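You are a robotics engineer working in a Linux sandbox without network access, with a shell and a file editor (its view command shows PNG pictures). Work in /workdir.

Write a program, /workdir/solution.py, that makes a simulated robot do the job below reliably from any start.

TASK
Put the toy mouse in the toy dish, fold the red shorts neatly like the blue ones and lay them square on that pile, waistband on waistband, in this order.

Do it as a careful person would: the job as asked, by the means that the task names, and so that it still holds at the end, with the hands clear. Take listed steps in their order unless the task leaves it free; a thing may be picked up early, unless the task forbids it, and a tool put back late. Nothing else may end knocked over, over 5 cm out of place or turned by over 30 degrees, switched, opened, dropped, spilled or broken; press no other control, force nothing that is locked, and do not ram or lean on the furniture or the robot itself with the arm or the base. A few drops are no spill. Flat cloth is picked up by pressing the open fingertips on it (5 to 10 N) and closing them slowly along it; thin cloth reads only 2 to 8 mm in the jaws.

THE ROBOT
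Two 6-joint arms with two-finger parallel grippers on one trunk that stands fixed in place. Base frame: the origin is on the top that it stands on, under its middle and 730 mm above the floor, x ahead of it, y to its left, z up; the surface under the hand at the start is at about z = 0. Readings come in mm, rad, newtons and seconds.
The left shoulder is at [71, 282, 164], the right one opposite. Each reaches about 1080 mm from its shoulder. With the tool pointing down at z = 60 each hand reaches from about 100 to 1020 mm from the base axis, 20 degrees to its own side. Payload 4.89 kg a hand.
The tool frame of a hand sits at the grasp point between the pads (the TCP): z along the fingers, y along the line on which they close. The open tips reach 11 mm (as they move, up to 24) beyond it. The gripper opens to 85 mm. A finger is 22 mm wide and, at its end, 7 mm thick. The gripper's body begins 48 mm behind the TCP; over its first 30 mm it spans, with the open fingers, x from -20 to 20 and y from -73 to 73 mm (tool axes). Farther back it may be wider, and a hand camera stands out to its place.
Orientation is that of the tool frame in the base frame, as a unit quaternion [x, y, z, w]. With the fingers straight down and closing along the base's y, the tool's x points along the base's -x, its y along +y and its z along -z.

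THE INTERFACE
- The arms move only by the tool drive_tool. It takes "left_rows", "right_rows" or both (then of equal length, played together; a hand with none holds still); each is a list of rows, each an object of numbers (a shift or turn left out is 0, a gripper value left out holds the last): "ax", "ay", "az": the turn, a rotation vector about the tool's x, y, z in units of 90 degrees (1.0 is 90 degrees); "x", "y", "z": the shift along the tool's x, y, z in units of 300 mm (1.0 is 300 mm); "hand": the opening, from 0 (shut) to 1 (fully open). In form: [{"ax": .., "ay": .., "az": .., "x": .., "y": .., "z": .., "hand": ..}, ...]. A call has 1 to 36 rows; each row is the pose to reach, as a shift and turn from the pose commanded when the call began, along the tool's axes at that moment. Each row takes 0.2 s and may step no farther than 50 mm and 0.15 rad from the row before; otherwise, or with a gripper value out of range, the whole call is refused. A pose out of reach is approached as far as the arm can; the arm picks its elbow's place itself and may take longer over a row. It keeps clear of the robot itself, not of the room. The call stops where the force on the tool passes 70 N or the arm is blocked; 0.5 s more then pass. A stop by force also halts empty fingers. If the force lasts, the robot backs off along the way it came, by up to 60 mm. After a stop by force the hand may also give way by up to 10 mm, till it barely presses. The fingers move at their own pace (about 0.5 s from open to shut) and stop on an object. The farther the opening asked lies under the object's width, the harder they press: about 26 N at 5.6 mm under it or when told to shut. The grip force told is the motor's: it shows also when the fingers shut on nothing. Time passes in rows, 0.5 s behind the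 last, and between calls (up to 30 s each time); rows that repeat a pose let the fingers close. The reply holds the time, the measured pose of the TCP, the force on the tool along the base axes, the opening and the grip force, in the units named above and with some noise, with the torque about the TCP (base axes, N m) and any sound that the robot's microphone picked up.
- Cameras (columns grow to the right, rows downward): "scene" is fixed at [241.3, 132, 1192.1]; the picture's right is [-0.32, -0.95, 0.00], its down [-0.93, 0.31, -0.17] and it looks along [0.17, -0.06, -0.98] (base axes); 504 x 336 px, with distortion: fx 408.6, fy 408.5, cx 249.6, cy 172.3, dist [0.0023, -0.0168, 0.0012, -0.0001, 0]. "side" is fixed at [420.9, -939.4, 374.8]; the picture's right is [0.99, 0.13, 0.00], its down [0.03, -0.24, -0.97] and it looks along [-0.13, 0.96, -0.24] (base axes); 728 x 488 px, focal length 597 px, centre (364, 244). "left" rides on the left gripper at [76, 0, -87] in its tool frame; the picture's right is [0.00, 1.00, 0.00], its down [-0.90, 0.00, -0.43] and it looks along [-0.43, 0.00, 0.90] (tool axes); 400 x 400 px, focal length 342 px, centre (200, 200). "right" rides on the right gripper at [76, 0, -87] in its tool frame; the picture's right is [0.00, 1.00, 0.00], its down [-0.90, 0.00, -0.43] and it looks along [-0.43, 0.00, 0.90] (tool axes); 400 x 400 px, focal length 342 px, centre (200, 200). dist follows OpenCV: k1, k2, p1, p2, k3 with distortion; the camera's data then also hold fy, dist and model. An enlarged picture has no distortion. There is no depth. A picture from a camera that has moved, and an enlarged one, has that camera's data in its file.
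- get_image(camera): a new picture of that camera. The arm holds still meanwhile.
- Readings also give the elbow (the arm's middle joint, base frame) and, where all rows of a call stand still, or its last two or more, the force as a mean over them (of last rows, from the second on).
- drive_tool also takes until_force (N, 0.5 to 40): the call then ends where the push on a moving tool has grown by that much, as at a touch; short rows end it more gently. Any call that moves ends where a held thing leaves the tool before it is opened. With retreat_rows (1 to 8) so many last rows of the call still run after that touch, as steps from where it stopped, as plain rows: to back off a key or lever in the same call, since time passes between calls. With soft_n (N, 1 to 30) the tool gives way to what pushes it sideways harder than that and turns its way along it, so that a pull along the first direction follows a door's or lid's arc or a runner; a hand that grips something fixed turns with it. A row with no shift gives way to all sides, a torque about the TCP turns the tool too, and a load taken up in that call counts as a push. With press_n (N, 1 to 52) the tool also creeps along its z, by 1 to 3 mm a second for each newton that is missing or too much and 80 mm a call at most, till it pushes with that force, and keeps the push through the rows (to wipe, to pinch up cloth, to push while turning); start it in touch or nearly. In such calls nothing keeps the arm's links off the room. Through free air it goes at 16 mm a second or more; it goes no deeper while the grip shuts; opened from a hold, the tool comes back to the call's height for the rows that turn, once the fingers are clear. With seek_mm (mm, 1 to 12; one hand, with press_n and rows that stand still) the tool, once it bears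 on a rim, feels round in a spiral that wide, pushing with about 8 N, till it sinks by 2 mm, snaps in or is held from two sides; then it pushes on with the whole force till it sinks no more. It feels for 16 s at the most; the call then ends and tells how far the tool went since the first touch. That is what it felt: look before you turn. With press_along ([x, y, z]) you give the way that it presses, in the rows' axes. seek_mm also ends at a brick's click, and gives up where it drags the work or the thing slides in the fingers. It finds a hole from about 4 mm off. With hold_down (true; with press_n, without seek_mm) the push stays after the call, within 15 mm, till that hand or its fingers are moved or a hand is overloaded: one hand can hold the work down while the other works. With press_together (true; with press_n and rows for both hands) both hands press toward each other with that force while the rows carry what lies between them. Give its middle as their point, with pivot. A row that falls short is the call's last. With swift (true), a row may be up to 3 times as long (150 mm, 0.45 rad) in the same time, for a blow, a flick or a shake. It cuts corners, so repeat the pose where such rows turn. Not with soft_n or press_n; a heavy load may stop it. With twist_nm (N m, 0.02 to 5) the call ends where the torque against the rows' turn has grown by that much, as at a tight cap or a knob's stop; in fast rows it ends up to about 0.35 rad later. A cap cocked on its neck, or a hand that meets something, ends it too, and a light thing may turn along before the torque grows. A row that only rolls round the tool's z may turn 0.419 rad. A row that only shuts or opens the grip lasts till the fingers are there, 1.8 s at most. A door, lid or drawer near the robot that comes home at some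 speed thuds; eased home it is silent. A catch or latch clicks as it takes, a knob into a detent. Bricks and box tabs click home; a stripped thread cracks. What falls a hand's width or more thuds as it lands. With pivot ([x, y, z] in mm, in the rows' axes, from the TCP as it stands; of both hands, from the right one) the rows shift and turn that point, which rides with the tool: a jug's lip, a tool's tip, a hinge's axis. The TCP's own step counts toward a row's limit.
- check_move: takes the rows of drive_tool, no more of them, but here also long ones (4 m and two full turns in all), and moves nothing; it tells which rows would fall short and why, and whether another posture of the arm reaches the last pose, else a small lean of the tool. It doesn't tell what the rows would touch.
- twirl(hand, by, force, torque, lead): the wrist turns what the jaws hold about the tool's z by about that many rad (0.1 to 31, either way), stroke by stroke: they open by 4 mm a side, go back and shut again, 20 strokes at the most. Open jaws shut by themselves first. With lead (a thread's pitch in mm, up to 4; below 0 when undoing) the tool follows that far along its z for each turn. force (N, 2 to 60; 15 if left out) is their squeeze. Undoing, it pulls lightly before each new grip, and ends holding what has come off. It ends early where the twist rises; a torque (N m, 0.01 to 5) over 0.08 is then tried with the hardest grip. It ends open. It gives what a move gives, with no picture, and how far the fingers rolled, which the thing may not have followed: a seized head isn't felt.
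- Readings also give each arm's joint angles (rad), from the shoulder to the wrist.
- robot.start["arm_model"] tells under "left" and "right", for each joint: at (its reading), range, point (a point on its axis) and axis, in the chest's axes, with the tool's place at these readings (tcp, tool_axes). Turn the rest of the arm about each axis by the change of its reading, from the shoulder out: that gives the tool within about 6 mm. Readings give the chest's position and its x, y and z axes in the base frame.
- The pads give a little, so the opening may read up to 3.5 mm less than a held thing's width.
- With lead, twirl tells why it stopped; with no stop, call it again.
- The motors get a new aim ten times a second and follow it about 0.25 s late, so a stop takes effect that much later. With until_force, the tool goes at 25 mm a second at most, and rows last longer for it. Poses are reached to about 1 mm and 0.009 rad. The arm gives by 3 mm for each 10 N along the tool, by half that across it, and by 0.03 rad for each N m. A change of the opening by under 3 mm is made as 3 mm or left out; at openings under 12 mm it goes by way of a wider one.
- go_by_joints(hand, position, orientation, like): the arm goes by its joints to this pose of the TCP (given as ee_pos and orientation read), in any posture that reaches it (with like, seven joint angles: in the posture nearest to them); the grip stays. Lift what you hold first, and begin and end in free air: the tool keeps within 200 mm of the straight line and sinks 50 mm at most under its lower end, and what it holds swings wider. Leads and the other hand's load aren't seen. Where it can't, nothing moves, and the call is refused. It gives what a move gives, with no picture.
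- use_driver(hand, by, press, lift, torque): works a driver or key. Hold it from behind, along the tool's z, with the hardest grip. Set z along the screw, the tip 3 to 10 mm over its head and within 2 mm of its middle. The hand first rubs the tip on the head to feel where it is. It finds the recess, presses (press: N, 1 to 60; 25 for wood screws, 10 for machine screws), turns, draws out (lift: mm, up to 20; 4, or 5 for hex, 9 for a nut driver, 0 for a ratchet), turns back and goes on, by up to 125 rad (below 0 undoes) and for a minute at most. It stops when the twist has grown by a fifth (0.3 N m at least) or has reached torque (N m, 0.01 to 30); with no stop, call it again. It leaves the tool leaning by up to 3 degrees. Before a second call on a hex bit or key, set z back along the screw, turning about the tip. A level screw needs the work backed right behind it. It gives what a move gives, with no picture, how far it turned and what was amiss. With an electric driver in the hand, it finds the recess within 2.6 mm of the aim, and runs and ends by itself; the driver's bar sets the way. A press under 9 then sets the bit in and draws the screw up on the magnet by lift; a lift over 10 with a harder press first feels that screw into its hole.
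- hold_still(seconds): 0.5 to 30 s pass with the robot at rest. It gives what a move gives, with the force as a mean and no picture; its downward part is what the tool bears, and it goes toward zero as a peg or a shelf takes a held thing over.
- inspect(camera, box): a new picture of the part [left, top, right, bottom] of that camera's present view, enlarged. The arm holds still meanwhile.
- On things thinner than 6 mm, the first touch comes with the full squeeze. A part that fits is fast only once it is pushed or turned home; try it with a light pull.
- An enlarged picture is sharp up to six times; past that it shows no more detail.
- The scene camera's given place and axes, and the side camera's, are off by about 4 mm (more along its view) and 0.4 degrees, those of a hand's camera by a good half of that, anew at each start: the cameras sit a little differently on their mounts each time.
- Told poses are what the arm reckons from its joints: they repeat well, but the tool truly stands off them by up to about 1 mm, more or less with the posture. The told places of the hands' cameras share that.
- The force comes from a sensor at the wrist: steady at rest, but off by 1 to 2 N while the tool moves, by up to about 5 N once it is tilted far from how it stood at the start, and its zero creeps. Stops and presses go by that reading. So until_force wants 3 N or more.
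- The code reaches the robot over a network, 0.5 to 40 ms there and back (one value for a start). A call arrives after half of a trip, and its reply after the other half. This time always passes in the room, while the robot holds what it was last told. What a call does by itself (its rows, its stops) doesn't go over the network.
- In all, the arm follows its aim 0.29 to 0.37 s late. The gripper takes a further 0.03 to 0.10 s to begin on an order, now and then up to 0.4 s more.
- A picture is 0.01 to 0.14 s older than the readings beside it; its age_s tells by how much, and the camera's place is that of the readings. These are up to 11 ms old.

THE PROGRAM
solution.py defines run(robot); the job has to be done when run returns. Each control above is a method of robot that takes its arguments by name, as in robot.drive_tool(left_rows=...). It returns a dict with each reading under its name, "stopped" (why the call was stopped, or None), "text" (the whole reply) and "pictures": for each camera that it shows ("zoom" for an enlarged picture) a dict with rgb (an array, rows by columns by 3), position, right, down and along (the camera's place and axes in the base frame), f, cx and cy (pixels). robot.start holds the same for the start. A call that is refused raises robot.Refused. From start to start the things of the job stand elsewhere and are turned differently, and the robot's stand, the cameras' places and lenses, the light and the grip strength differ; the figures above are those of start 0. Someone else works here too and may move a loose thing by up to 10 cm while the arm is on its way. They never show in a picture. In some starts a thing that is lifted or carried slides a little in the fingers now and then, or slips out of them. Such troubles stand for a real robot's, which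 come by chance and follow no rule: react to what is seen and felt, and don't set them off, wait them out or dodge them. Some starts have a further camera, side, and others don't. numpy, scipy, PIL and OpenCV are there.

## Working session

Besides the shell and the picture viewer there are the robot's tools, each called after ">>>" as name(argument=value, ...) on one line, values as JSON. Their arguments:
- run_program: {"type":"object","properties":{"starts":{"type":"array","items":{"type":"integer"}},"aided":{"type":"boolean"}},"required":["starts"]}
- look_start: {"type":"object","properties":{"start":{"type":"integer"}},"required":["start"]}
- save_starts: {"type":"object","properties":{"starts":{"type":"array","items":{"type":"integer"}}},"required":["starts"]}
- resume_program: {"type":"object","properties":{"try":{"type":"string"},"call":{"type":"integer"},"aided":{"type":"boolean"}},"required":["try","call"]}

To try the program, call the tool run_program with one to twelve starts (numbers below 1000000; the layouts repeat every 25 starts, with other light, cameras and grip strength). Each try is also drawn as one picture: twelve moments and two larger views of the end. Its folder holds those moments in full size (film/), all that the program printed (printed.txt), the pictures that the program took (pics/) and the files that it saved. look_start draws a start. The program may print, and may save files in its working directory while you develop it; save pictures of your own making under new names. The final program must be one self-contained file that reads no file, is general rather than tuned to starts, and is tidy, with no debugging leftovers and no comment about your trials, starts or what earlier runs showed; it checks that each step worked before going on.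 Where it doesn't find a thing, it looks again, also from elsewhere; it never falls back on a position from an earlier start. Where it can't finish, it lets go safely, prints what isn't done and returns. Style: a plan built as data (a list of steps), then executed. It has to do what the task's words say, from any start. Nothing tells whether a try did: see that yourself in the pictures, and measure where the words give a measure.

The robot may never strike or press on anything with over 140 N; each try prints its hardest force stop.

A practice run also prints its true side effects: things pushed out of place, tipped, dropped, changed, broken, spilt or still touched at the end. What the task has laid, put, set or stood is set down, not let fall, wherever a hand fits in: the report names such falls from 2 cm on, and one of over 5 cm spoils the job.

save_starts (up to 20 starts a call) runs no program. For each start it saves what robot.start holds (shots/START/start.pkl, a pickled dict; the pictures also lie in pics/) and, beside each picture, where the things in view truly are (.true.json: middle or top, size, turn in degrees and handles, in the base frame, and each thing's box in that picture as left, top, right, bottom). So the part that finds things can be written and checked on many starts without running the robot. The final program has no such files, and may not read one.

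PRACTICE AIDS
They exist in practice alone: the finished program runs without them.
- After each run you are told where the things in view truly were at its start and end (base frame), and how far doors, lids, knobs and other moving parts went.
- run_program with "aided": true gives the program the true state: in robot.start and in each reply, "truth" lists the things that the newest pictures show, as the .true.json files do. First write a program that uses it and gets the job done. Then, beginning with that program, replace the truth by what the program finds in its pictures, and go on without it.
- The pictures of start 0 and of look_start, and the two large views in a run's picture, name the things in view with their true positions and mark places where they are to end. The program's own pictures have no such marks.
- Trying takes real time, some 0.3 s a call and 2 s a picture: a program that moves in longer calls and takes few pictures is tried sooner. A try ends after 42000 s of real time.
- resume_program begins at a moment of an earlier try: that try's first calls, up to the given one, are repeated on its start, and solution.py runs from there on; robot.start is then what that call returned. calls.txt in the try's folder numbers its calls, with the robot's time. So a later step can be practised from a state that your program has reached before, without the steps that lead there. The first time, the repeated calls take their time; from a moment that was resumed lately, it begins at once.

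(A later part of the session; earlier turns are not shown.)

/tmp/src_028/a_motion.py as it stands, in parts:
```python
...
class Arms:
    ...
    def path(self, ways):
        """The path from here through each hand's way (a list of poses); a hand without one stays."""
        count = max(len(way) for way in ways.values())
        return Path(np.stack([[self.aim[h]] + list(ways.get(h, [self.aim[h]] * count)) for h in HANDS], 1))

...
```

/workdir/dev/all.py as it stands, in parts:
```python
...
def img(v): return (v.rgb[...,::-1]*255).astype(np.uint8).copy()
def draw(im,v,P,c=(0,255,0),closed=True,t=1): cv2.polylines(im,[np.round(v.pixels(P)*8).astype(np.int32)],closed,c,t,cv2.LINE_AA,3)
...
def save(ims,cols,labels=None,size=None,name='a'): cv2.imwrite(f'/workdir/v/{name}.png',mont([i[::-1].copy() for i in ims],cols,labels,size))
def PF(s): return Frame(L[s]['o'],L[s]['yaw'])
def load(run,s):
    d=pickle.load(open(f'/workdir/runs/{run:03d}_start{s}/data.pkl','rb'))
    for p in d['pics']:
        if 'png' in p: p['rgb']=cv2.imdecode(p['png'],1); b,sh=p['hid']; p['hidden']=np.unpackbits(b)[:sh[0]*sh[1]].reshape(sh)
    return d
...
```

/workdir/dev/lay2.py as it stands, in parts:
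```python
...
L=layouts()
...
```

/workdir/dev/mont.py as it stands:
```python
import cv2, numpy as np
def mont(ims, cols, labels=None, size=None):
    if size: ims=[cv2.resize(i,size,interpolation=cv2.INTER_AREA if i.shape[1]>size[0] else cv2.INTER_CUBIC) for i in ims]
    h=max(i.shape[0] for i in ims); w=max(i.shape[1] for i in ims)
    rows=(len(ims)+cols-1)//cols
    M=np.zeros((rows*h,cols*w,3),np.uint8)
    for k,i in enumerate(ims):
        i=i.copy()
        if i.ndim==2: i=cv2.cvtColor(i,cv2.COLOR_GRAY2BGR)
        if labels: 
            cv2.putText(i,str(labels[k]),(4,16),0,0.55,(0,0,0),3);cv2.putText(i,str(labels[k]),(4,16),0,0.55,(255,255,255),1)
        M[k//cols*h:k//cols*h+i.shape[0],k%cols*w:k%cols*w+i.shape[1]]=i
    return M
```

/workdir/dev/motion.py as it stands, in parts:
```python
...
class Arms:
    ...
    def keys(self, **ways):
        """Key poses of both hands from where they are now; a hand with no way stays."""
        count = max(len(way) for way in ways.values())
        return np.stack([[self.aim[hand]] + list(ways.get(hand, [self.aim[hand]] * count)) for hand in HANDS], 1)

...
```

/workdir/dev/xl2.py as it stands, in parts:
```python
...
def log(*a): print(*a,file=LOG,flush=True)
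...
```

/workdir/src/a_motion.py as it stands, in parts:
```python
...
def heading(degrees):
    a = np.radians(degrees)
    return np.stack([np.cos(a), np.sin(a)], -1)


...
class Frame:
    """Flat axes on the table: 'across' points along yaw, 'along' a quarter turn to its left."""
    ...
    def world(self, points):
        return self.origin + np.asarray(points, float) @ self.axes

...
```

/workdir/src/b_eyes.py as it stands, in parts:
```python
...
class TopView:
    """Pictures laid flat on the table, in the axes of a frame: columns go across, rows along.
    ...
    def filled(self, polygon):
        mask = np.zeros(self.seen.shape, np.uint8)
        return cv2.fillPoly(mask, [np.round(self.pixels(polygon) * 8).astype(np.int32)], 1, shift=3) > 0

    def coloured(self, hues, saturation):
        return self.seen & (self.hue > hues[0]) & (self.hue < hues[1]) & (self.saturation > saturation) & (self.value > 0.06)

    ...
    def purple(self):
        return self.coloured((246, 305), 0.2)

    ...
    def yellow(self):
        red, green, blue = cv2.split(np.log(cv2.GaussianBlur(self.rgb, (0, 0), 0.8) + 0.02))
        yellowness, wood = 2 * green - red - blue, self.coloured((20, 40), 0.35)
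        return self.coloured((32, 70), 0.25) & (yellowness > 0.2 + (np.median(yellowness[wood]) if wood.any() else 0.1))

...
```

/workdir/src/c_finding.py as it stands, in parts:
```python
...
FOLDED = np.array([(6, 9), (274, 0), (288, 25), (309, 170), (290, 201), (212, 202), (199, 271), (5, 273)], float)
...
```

View /workdir/v/a.png

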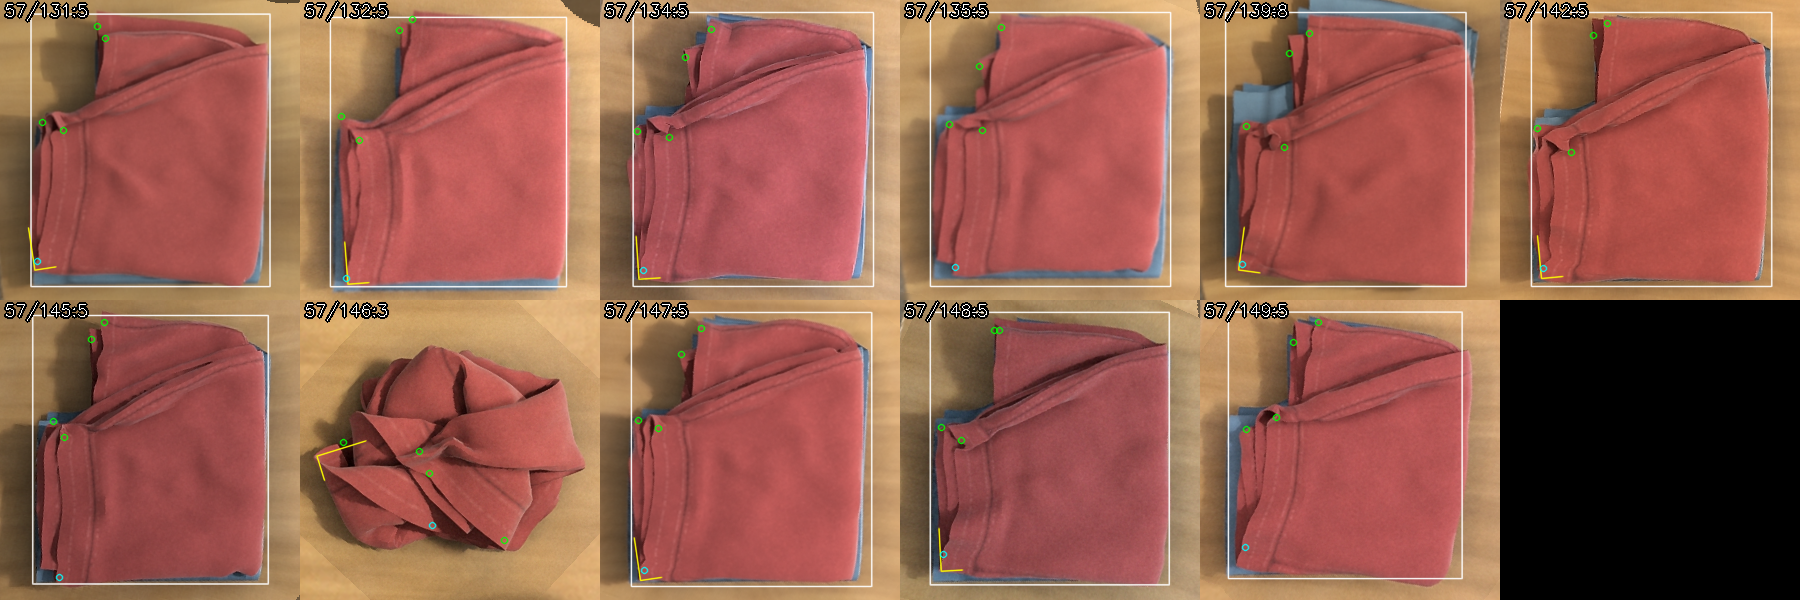

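```bash
cd /workdir && cat > /tmp/t.py <<'E'
exec(open('/workdir/dev/all.py').read())
ims=[];lab=[]
d=load(57,130); m=np.array([387,570.])
for p in d['pics']:
    v=TopView([p],Frame(m,0),60,45,0.4)
    if v.seen[150,150]:
        c=(slice(135,165),)*2
        print(p['call'],p['camera'],p['by'][:3],'hue',np.percentile(v.hue[c],[10,50,90]),'sat',np.percentile(v.saturation[c]*100,[10,50,90]),'val',np.median(v.value[c]).round(2),'blue',np.median(v.hue[:30]),np.median(v.saturation[:30]).round(2), v.purple().sum()*.16)
        ims.append(img(v)); lab.append('130:%d'%p['call'])
ims=ims[:4];lab=lab[:4]
d=load(57,139); P=Frame(*d['pile']); print(d['pile'],L[14]['o'],L[14]['yaw'])
for p in d['pics']:
    if 'look' not in p['by']: continue
    v=TopView([p],Frame(P.world((158,139)),P.yaw-90),200,28,400/300)
    if v.seen.mean()>.8:
        im=img(v); draw(im,v,P.world(FOLDED),(255,255,255)); ims.append(im); lab.append('139:%d %s'%(p['call'],p['by'][2][:12]))
save(ims,6,lab,(300,300))
E
python3 /tmp/t.py; sed -n '/STEP spread/,$p' runs/057_start146/log.txt | grep -v "^red" | cut -c1-190 | sed -n 5,20p
```

```text
1 scene ['overview', 'survey'] hue [277.7 279.6 283.2] sat [36.1 37.5 38.8] val 0.37 blue 204.01083 0.22 1120.48
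7 left ['look', 'seek', 'find_pile'] hue [243.6 244.9 246. ] sat [45.  45.8 46.6] val 0.73 blue 206.11548 0.48 212.48000000000002
10 left ['look', 'seek', 'find_mouse'] hue [242.9 243.9 245. ] sat [45.1 46.2 47.1] val 0.65 blue 206.0597 0.48 191.36
12 scene ['overview', 'places_to_look', 'seek'] hue [276.5 279.8 281.6] sat [35.2 36.7 38. ] val 0.55 blue 205.32811 0.2 1137.6000000000001
15 left ['look', 'seek', 'find_mouse'] hue [243.  244.3 245.3] sat [45.3 46.3 47.3] val 0.63 blue 206.08931 0.48 197.44
21 left ['look', 'seek', 'find_mouse'] hue [243.1 244.2 245.3] sat [45.3 46.  46.7] val 0.72 blue 206.10275 0.48 156.0
36 left ['look', 'seek', 'find_mouse'] hue [242.  243.9 245.4] sat [45.5 46.4 47.6] val 0.57 blue 206.23337 0.48 298.56
(array([462.3, 409.9]), -54.720667394954695) [466.2 410.1] -54.0
55 t130.5(409) travel<take<lay_out  | l [294, 639, 108, 93, -9, 3] F[-0.3  0.4  1.9] o42.4 | r [284, 505, 106, -151, -23, 22] F[1.  1.  1.4] o41.9
56 t131.6(420) approach<take<lay_out  | l [294, 639, 39, 93, -7, 2] F[-0.5  0.6  1.6] o42.4 | r [284, 505, 46, -151, -23, 24] F[1.1 0.8 1.3] o41.9
57 t134.5(493) approach<take<lay_out  | l [295, 640, 2, 93, -2, 0] F[-0.2 -1.5  9.5] o39.7 | r [284, 505, 10, -151, -20, 27] F[-0.1  1.5  6.8] o41.9
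58 t134.5(494) picture<wrapped<glance  | l [295, 640, 2, 93, -2, 0] F[-0.2 -1.5  9.5] o39.7 | r [284, 505, 10, -151, -20, 27] F[-0.1  1.5  6.8] o41.9
59 t134.5(496) picture<wrapped<glance  | l [295, 640, 2, 93, -2, 0] F[-0.2 -1.5  9.5] o39.7 | r [284, 505, 10, -151, -20, 27] F[-0.1  1.5  6.8] o41.9
60 t135.7(523) pinch<pinched<take  | l [295, 640, 2, 93, -2, 0] F[-1.3  0.3  7.7] o39.2 | r [285, 506, 10, -151, -20, 27] F[0.4 1.1 7.7] o42.4
61 t137.1(553) pinch<pinched<take  | l [295, 639, 4, 93, -2, 0] F[ 0.6 -1.9  6.4] o14.4 | r [285, 506, 10, -151, -20, 28] F[2.2 2.1 6.8] o15.7
62 t138.6(591) pinch<pinched<take  | l [294, 639, 27, 93, -2, 0] F[-0.3 -0.5  0.9] o6.1 | r [284, 506, 30, -151, -20, 27] F[1.1 1.6 0.4] o2.9
63 t144.3(707) hang_and_lay<lay_out<spread  | l [266, 658, 538, 175, -9, 4] F[-0.5 -0.3 -0.5] o5.6 | r [253, 485, 536, 175, -26, 54] F[ 1.7  1.7 -0.6] o2.9
64 t146.0(729) widen<tauten<hang_and_lay stopped in row 2 (left hand): the held thing left the tool;  | l [268, 689, 538, 175, -8, 11] F[-0.2  0.5  1.4] o0.0 | r [250, 456, 536, 175, -27, 53
65 t146.8(739) widen<tauten<hang_and_lay  | l [269, 695, 538, 175, -8, 10] F[-0.6  0.7  1.5] o0.0 | r [250, 450, 536, 175, -25, 49] F[ 1.4  1.6 -1.6] o2.9
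66 t154.7(851) put_back<carry_out  | l [294, 644, 45, 109, -6, 2] F[0.7 0.7 1.4] o0.0 | r [285, 501, 51, -158, -22, 24] F[1.5 0.3 4.2] o2.9
67 t156.8(893) put_back<carry_out  | l [294, 640, 44, 93, -3, 0] F[0.3 0.4 0.9] o0.0 | r [286, 505, 50, -151, -20, 28] F[ 0.7 -0.2  4.2] o2.9
68 t159.3(947) put_back<carry_out stopped in row 8 (right hand): the force on the tool changed | l [294, 640, 26, 93, -3, 0] F[-0.2  0.3  0.6] o0.0 | r [285, 505, 38, -150, -20, 28] F[0.8 0.
RELEASE ('left', 'right') [0.0, 2.9] span 135
69 t161.0(983) grip<release<release  | l [294, 640, 26, 93, -3, 0] F[-0.4  0.6  0.1] o46.4 | r [285, 506, 39, -150, -20, 28] F[0.4 0.2 4.3] o46.4
```

View /workdir/v/a.png

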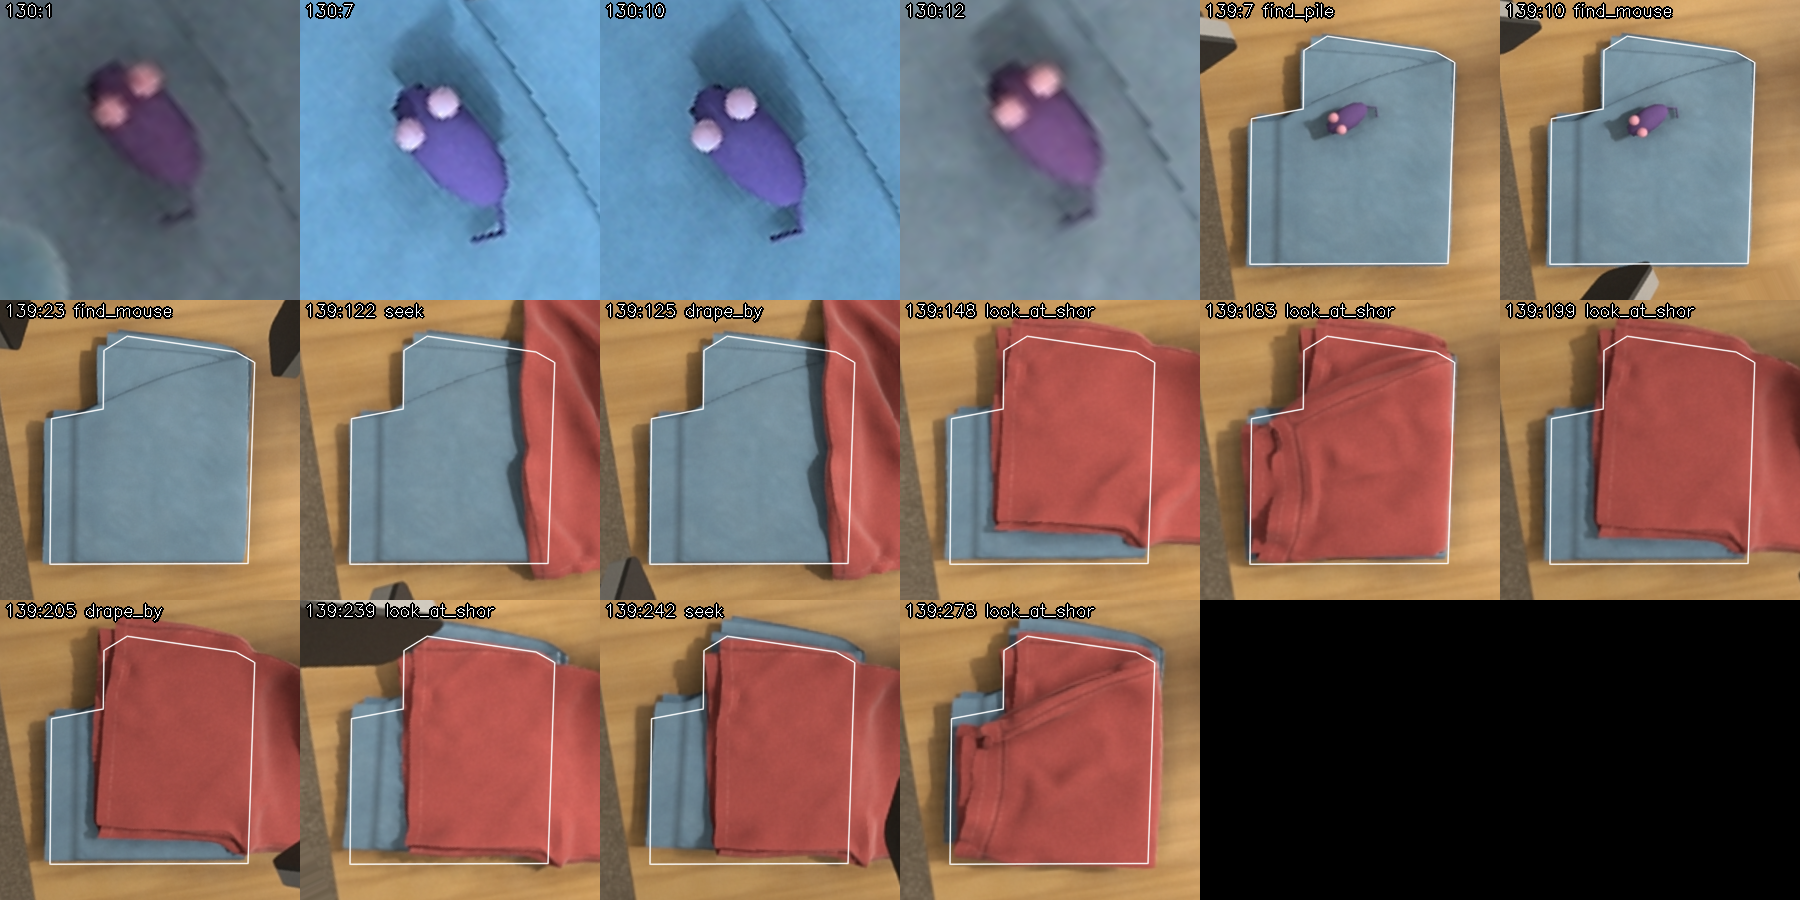

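```bash
cd /workdir && cat > dev/cast.py <<'E'
exec(open('/workdir/dev/all.py').read())
rows=[];seen=set()
for f in sorted(glob.glob('/workdir/runs/*/data.pkl'))[::-1]:
    run,s=map(int,f.split('/')[3].split('_start'))
    if run<30 or s in seen: continue
    d=load(run,s)
    if not d['pics'] or 'survey' not in d['pics'][0]['by']: continue
    seen.add(s); l=L[s%25]; P=PF(s%25); got={}
    for p in d['pics']:
        if 'take' in p['by']: break
        if 'move_mouse' in p['by'] or p['f']>400 and p['camera']!='scene': continue
        g=got.setdefault(p['camera'],{})
        def med(name,c,z,half,sel=None):
            v=TopView([p],Frame(c,0),half,z,half/12)
            if v.seen.all(): g.setdefault(name,[]).append(np.median(v.rgb.reshape(-1,3),0))
        med('blue',P.world((70,80)),32,30); med('red',l['own'][:,:2].mean(0),60,25); med('dish',np.array(l['dish'])+45*heading(l['dyaw']),4,10)
        if p['call']<=10: med('mouse',np.array(l['mouse'][:2]) if 'mouse' in l else P.world((200,140)),50,4)
        hsv=cv2.cvtColor(np.float32(p['rgb'])/255,cv2.COLOR_RGB2HSV)
        v=TopView([p],Frame(P.world((150,-250)),0),500,0,6); m=v.coloured((17,44),0.12)&v.filled(P.world([(-50,300),(380,300),(380,-700),(-50,-700)]))&~v.yellow()
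        if m.sum()>300: g.setdefault('wood',[]).append(np.median(v.rgb[m],0))
    for c,g in got.items(): rows.append((s,c,g))
pickle.dump(rows,open('/tmp/cast.pkl','wb')); print(len(seen),L[0].keys())
E
python3 dev/cast.py; cat > /tmp/t.py <<'E'
import pickle,numpy as np,cv2
np.set_printoptions(precision=2,suppress=True,linewidth=160)
rows=pickle.load(open('/tmp/cast.pkl','rb'))
def hs(c):
    h,s,v=cv2.cvtColor(np.float32([[c]]),cv2.COLOR_RGB2HSV)[0,0]; return (h+45)%360-45,s
ch=lambda c:np.log(np.array(c)[...,[0,2]]/np.array(c)[...,[1]])
W=np.array([ch(g['wood'][0]) for s,c,g in rows if 'wood' in g]); print('wood',len(W),W.mean(0),W.std(0),W.min(0),W.max(0))
print('within camera',np.mean([ch(g['wood']).std(0) for s,c,g in rows if len(g.get('wood',[]))>2],0))
for name in('wood','blue','mouse','red','dish'):
    C=np.array([ch(np.median(g[name],0)) for s,c,g in rows if name in g]); print(name,len(C),'chroma',C.mean(0),C.std(0))
    for k in(0,0.5,1):
        X=[]
        for s,c,g in rows:
            if name in g and 'wood' in g:
                e=k*(ch(g['wood'][0])-W.mean(0))
                X+=[hs(x*np.exp(-np.array([e[0],0,e[1]]))) for x in g[name]]
        X=np.array(X); print('   ',k,'hue',np.percentile(X[:,0],[0,2,50,98,100]).round(),'sat',np.percentile(X[:,1],[0,2,50,98,100]))
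E
python3 /tmp/t.py
```

```text
59 dict_keys(['c', 'yaw', 'r', 'w', 'dish', 'dyaw', 'heap', 'own', 'o', 'hang', 'res', 'H', 'P', 'f'])
wood 176 [ 0.25 -0.4 ] [0.04 0.05] [ 0.15 -0.51] [ 0.36 -0.27]
within camera [0.01 0.02]
wood 176 chroma [ 0.25 -0.4 ] [0.04 0.05]
    0 hue [26. 29. 32. 36. 39.] sat [0.36 0.39 0.48 0.57 0.57]
    0.5 hue [29. 30. 32. 34. 35.] sat [0.42 0.43 0.48 0.53 0.55]
    1 hue [29. 30. 32. 33. 34.] sat [0.42 0.45 0.48 0.53 0.54]
blue 126 chroma [-0.21  0.13] [0.04 0.04]
    0 hue [193. 199. 206. 211. 214.] sat [0.17 0.18 0.29 0.37 0.38]
    0.5 hue [198. 200. 205. 209. 212.] sat [0.18 0.22 0.28 0.33 0.35]
    1 hue [191. 197. 204. 210. 211.] sat [0.16 0.21 0.27 0.33 0.34]
mouse 117 chroma [0.28 0.5 ] [0.07 0.08]
    0 hue [-32. 256. 270. 288. 311.] sat [0.16 0.3  0.4  0.45 0.45]
    0.5 hue [-28. 258. 272. 285. 307.] sat [0.17 0.28 0.39 0.42 0.43]
    1 hue [-25. 258. 273. 283. 308.] sat [0.19 0.29 0.39 0.42 0.43]
red 118 chroma [ 0.76 -0.05] [0.04 0.05]
    0 hue [-3. -2.  3.  6.  7.] sat [0.47 0.5  0.56 0.62 0.63]
    0.5 hue [-1.  0.  3.  5.  6.] sat [0.51 0.51 0.56 0.6  0.61]
    1 hue [-0.  1.  3.  6.  6.] sat [0.51 0.52 0.56 0.6  0.62]
dish 140 chroma [ 0.14 -0.67] [0.1 0.3]
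    0 hue [  0.  30.  45.  61. 180.] sat [0.   0.04 0.57 0.77 0.85]
    0.5 hue [  2.  35.  45.  66. 208.] sat [0.01 0.05 0.56 0.78 0.85]
    1 hue [  4.  37.  45.  66. 229.] sat [0.   0.1  0.56 0.79 0.85]
```

```bash
cd /workdir && cat > /tmp/t.py <<'E'
exec(open('/workdir/dev/all.py').read())
np.set_printoptions(precision=2)
d=load(57,130); ims=[];lab=[]
for p in d['pics']: ims.append(p['rgb'][::-1,:,::-1]); lab.append('%s %d'%(p['camera'],p['call']))
save(ims,7,lab,(250,250))
rows=pickle.load(open('/tmp/cast.pkl','rb'))
ch=lambda c:np.log(np.array(c)[...,[0,2]]/np.array(c)[...,[1]])
B=sorted([(np.diff(ch(np.median(g['blue'],0)))[0],s,c,ch(np.median(g['blue'],0))) for s,c,g in rows if 'blue' in g],key=lambda x:x[0])
for b in B[:5]+B[-6:]: print('%.2f'%b[0],*b[1:])
E
python3 /tmp/t.py; ls runs/057_start130/pics | head; ls shots | wc -l
```

```text
0.18 45 left [-0.15  0.04]
0.19 63 scene [-0.15  0.04]
0.20 8 right [-0.13  0.07]
0.20 65 scene [-0.14  0.06]
0.22 1 scene [-0.12  0.09]
0.46 59 scene [-0.26  0.2 ]
0.46 148 left [-0.26  0.2 ]
0.46 14 left [-0.29  0.18]
0.47 8 scene [-0.29  0.18]
0.47 134 right [-0.23  0.24]
0.67 130 left [-0.43  0.24]
000_left.json
000_left.png
000_right.json
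000_right.png
000_scene.json
000_scene.png
000_side.json
000_side.png
001_scene.json
001_scene.png
25
```

View /workdir/v/a.png

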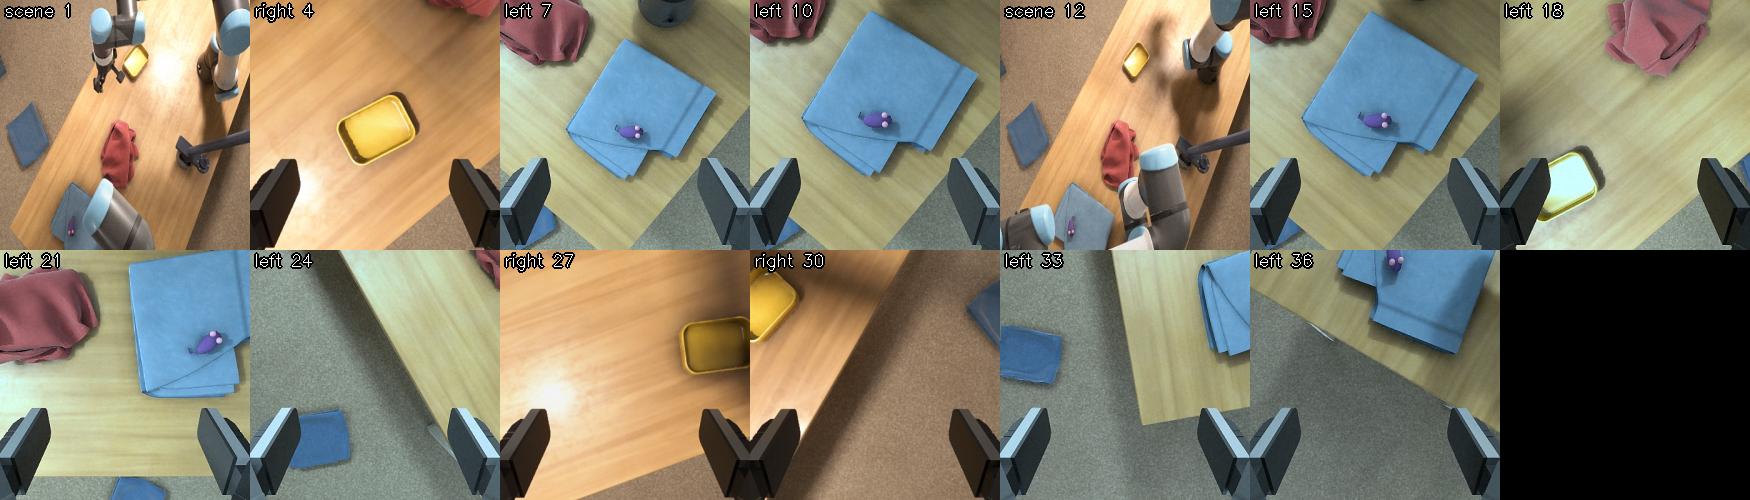

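>>> save_starts(starts=[200,201,202,203,204,205,206,207,208,209,210,211,212,213,214,215,216,217,218,219])

```text
shots/200: start.pkl, pics/000_scene.true.json, pics/000_right.true.json, pics/000_left.true.json, pics/000_side.true.json
shots/201: start.pkl, pics/000_scene.true.json, pics/000_right.true.json, pics/000_left.true.json, pics/000_side.true.json
shots/202: start.pkl, pics/000_scene.true.json, pics/000_right.true.json, pics/000_left.true.json, pics/000_side.true.json
shots/203: start.pkl, pics/000_scene.true.json, pics/000_right.true.json, pics/000_left.true.json, pics/000_side.true.json
shots/204: start.pkl, pics/000_scene.true.json, pics/000_right.true.json, pics/000_left.true.json, pics/000_side.true.json
shots/205: start.pkl, pics/000_scene.true.json, pics/000_right.true.json, pics/000_left.true.json, pics/000_side.true.json
shots/206: start.pkl, pics/000_scene.true.json, pics/000_right.true.json, pics/000_left.true.json, pics/000_side.true.json
shots/207: start.pkl, pics/000_scene.true.json, pics/000_right.true.json, pics/000_left.true.json, pics/000_side.true.json
shots/208: start.pkl, pics/000_scene.true.json, pics/000_right.true.json, pics/000_left.true.json, pics/000_side.true.json
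shots/209: start.pkl, pics/000_scene.true.json, pics/000_right.true.json, pics/000_left.true.json, pics/000_side.true.json
shots/210: start.pkl, pics/000_scene.true.json, pics/000_right.true.json, pics/000_left.true.json, pics/000_side.true.json
shots/211: start.pkl, pics/000_scene.true.json, pics/000_right.true.json, pics/000_left.true.json, pics/000_side.true.json
shots/212: start.pkl, pics/000_scene.true.json, pics/000_right.true.json, pics/000_left.true.json, pics/000_side.true.json
shots/213: start.pkl, pics/000_scene.true.json, pics/000_right.true.json, pics/000_left.true.json, pics/000_side.true.json
shots/214: start.pkl, pics/000_scene.true.json, pics/000_right.true.json, pics/000_left.true.json, pics/000_side.true.json
shots/215: start.pkl, pics/000_scene.true.json, pics/000_right.true.json, pics/000_left.true.json, pics/000_side.true.json
shots/216: start.pkl, pics/000_scene.true.json, pics/000_right.true.json, pics/000_left.true.json, pics/000_side.true.json
shots/217: start.pkl, pics/000_scene.true.json, pics/000_right.true.json, pics/000_left.true.json, pics/000_side.true.json
shots/218: start.pkl, pics/000_scene.true.json, pics/000_right.true.json, pics/000_left.true.json, pics/000_side.true.json
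shots/219: start.pkl, pics/000_scene.true.json, pics/000_right.true.json, pics/000_left.true.json, pics/000_side.true.json
```

```bash
cd /workdir; ls shots | wc -l; du -sh shots/200; df -h . | tail -1
```

```text
45
3.6M	shots/200
/dev/vda        252G  3.7G   78G   5% /
```

>>> save_starts(starts=[220,221,222,223,224,225,226,227,228,229,230,231,232,233,234,235,236,237,238,239])

```text
shots/220: start.pkl, pics/000_scene.true.json, pics/000_right.true.json, pics/000_left.true.json, pics/000_side.true.json
shots/221: start.pkl, pics/000_scene.true.json, pics/000_right.true.json, pics/000_left.true.json, pics/000_side.true.json
shots/222: start.pkl, pics/000_scene.true.json, pics/000_right.true.json, pics/000_left.true.json, pics/000_side.true.json
shots/223: start.pkl, pics/000_scene.true.json, pics/000_right.true.json, pics/000_left.true.json, pics/000_side.true.json
shots/224: start.pkl, pics/000_scene.true.json, pics/000_right.true.json, pics/000_left.true.json, pics/000_side.true.json
shots/225: start.pkl, pics/000_scene.true.json, pics/000_right.true.json, pics/000_left.true.json, pics/000_side.true.json
shots/226: start.pkl, pics/000_scene.true.json, pics/000_right.true.json, pics/000_left.true.json, pics/000_side.true.json
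shots/227: start.pkl, pics/000_scene.true.json, pics/000_right.true.json, pics/000_left.true.json, pics/000_side.true.json
shots/228: start.pkl, pics/000_scene.true.json, pics/000_right.true.json, pics/000_left.true.json, pics/000_side.true.json
shots/229: start.pkl, pics/000_scene.true.json, pics/000_right.true.json, pics/000_left.true.json, pics/000_side.true.json
shots/230: start.pkl, pics/000_scene.true.json, pics/000_right.true.json, pics/000_left.true.json, pics/000_side.true.json
shots/231: start.pkl, pics/000_scene.true.json, pics/000_right.true.json, pics/000_left.true.json, pics/000_side.true.json
shots/232: start.pkl, pics/000_scene.true.json, pics/000_right.true.json, pics/000_left.true.json, pics/000_side.true.json
shots/233: start.pkl, pics/000_scene.true.json, pics/000_right.true.json, pics/000_left.true.json, pics/000_side.true.json
shots/234: start.pkl, pics/000_scene.true.json, pics/000_right.true.json, pics/000_left.true.json, pics/000_side.true.json
shots/235: start.pkl, pics/000_scene.true.json, pics/000_right.true.json, pics/000_left.true.json, pics/000_side.true.json
shots/236: start.pkl, pics/000_scene.true.json, pics/000_right.true.json, pics/000_left.true.json, pics/000_side.true.json
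shots/237: start.pkl, pics/000_scene.true.json, pics/000_right.true.json, pics/000_left.true.json, pics/000_side.true.json
shots/238: start.pkl, pics/000_scene.true.json, pics/000_right.true.json, pics/000_left.true.json, pics/000_side.true.json
shots/239: start.pkl, pics/000_scene.true.json, pics/000_right.true.json, pics/000_left.true.json, pics/000_side.true.json
```

>>> save_starts(starts=[240,241,242,243,244,245,246,247,248,249,250,251,252,253,254,255,256,257,258,259])

```text
shots/240: start.pkl, pics/000_scene.true.json, pics/000_right.true.json, pics/000_left.true.json, pics/000_side.true.json
shots/241: start.pkl, pics/000_scene.true.json, pics/000_right.true.json, pics/000_left.true.json, pics/000_side.true.json
shots/242: start.pkl, pics/000_scene.true.json, pics/000_right.true.json, pics/000_left.true.json, pics/000_side.true.json
shots/243: start.pkl, pics/000_scene.true.json, pics/000_right.true.json, pics/000_left.true.json, pics/000_side.true.json
shots/244: start.pkl, pics/000_scene.true.json, pics/000_right.true.json, pics/000_left.true.json, pics/000_side.true.json
shots/245: start.pkl, pics/000_scene.true.json, pics/000_right.true.json, pics/000_left.true.json, pics/000_side.true.json
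shots/246: start.pkl, pics/000_scene.true.json, pics/000_right.true.json, pics/000_left.true.json, pics/000_side.true.json
shots/247: start.pkl, pics/000_scene.true.json, pics/000_right.true.json, pics/000_left.true.json, pics/000_side.true.json
shots/248: start.pkl, pics/000_scene.true.json, pics/000_right.true.json, pics/000_left.true.json, pics/000_side.true.json
shots/249: start.pkl, pics/000_scene.true.json, pics/000_right.true.json, pics/000_left.true.json, pics/000_side.true.json
shots/250: start.pkl, pics/000_scene.true.json, pics/000_right.true.json, pics/000_left.true.json, pics/000_side.true.json
shots/251: start.pkl, pics/000_scene.true.json, pics/000_right.true.json, pics/000_left.true.json, pics/000_side.true.json
shots/252: start.pkl, pics/000_scene.true.json, pics/000_right.true.json, pics/000_left.true.json, pics/000_side.true.json
shots/253: start.pkl, pics/000_scene.true.json, pics/000_right.true.json, pics/000_left.true.json, pics/000_side.true.json
shots/254: start.pkl, pics/000_scene.true.json, pics/000_right.true.json, pics/000_left.true.json, pics/000_side.true.json
shots/255: start.pkl, pics/000_scene.true.json, pics/000_right.true.json, pics/000_left.true.json, pics/000_side.true.json
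shots/256: start.pkl, pics/000_scene.true.json, pics/000_right.true.json, pics/000_left.true.json, pics/000_side.true.json
shots/257: start.pkl, pics/000_scene.true.json, pics/000_right.true.json, pics/000_left.true.json, pics/000_side.true.json
shots/258: start.pkl, pics/000_scene.true.json, pics/000_right.true.json, pics/000_left.true.json, pics/000_side.true.json
shots/259: start.pkl, pics/000_scene.true.json, pics/000_right.true.json, pics/000_left.true.json, pics/000_side.true.json
```

>>> save_starts(starts=[260,261,262,263,264,265,266,267,268,269,270,271,272,273,274,275,276,277,278,279])

```text
shots/260: start.pkl, pics/000_scene.true.json, pics/000_right.true.json, pics/000_left.true.json, pics/000_side.true.json
shots/261: start.pkl, pics/000_scene.true.json, pics/000_right.true.json, pics/000_left.true.json, pics/000_side.true.json
shots/262: start.pkl, pics/000_scene.true.json, pics/000_right.true.json, pics/000_left.true.json, pics/000_side.true.json
shots/263: start.pkl, pics/000_scene.true.json, pics/000_right.true.json, pics/000_left.true.json, pics/000_side.true.json
shots/264: start.pkl, pics/000_scene.true.json, pics/000_right.true.json, pics/000_left.true.json, pics/000_side.true.json
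shots/265: start.pkl, pics/000_scene.true.json, pics/000_right.true.json, pics/000_left.true.json, pics/000_side.true.json
shots/266: start.pkl, pics/000_scene.true.json, pics/000_right.true.json, pics/000_left.true.json, pics/000_side.true.json
shots/267: start.pkl, pics/000_scene.true.json, pics/000_right.true.json, pics/000_left.true.json, pics/000_side.true.json
shots/268: start.pkl, pics/000_scene.true.json, pics/000_right.true.json, pics/000_left.true.json, pics/000_side.true.json
shots/269: start.pkl, pics/000_scene.true.json, pics/000_right.true.json, pics/000_left.true.json, pics/000_side.true.json
shots/270: start.pkl, pics/000_scene.true.json, pics/000_right.true.json, pics/000_left.true.json, pics/000_side.true.json
shots/271: start.pkl, pics/000_scene.true.json, pics/000_right.true.json, pics/000_left.true.json, pics/000_side.true.json
shots/272: start.pkl, pics/000_scene.true.json, pics/000_right.true.json, pics/000_left.true.json, pics/000_side.true.json
shots/273: start.pkl, pics/000_scene.true.json, pics/000_right.true.json, pics/000_left.true.json, pics/000_side.true.json
shots/274: start.pkl, pics/000_scene.true.json, pics/000_right.true.json, pics/000_left.true.json, pics/000_side.true.json
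shots/275: start.pkl, pics/000_scene.true.json, pics/000_right.true.json, pics/000_left.true.json, pics/000_side.true.json
shots/276: start.pkl, pics/000_scene.true.json, pics/000_right.true.json, pics/000_left.true.json, pics/000_side.true.json
shots/277: start.pkl, pics/000_scene.true.json, pics/000_right.true.json, pics/000_left.true.json, pics/000_side.true.json
shots/278: start.pkl, pics/000_scene.true.json, pics/000_right.true.json, pics/000_left.true.json, pics/000_side.true.json
shots/279: start.pkl, pics/000_scene.true.json, pics/000_right.true.json, pics/000_left.true.json, pics/000_side.true.json
```

```bash
cd /workdir && cat > /tmp/t.py <<'E'
exec(open('/workdir/dev/all.py').read())
np.set_printoptions(precision=2)
F={}
for f in glob.glob('shots/*/pics')+glob.glob('runs/*/pics'):
    n=f.split('/')[1]
    if '_' in n and not os.path.exists(f+'/000_left.png'): continue
    F.setdefault(int(n.split('start')[-1]),f)
R=[]
for s,f in F.items():
    for c in('scene','left','right'):
        im=cv2.imread(f'{f}/000_{c}.png'); x=np.log(cv2.blur(np.float32(im),(5,5))+5); g=np.float32(im[...,1])
        lap=cv2.Laplacian(g,cv2.CV_32F)
        R.append((s,c,np.array([np.median(x[...,2]-x[...,1]),np.median(x[...,0]-x[...,1]),np.log(g.mean()),np.log(np.median(np.abs(lap))+1),np.log(np.percentile(np.abs(lap),99.5))]),im))
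print(len(F))
D=np.array([r[2]-np.median([q[2] for q in R if q[1]==r[1] and q[0]%25==r[0]%25],0) for r in R])
print(D.std(0)); ims=[];lab=[]
for k,n in enumerate(('r','b','bright','noise','sharp')):
    o=np.argsort(D[:,k]); print(n,*['%d%s %.2f'%(R[i][0],R[i][1][0],D[i,k]) for i in np.r_[o[:5],o[-5:]]],sep=' | ')
    for i in (o[0],o[1],o[-2],o[-1]): ims.append(R[i][3][::-1]); lab.append('%s %d%s'%(n,R[i][0],R[i][1][0]))
save(ims,8,lab,(220,220))
E
python3 /tmp/t.py
```

```text
135
[0.05 0.06 0.1  0.23 0.44]
r | 130l -0.21 | 236l -0.12 | 273l -0.11 | 8s -0.11 | 148l -0.09 | 211r 0.15 | 237s 0.15 | 231l 0.16 | 279l 0.16 | 268l 0.47
b | 268l -0.29 | 253r -0.24 | 211r -0.23 | 3r -0.18 | 228r -0.18 | 134r 0.14 | 236l 0.16 | 232l 0.17 | 61l 0.20 | 7l 0.22
bright | 63s -0.29 | 242l -0.27 | 63l -0.26 | 12r -0.25 | 269l -0.23 | 216r 0.25 | 103l 0.25 | 265l 0.26 | 72r 0.31 | 245r 0.36
noise | 218s -0.69 | 50r -0.69 | 210l -0.69 | 15l -0.69 | 222s -0.60 | 275s 0.47 | 18r 0.56 | 221r 0.56 | 146l 0.56 | 148l 0.69
sharp | 277r -1.32 | 147r -1.28 | 80l -1.16 | 240r -1.07 | 277l -1.06 | 59r 1.16 | 50l 1.26 | 235l 1.30 | 275l 1.31 | 216r 1.47
```

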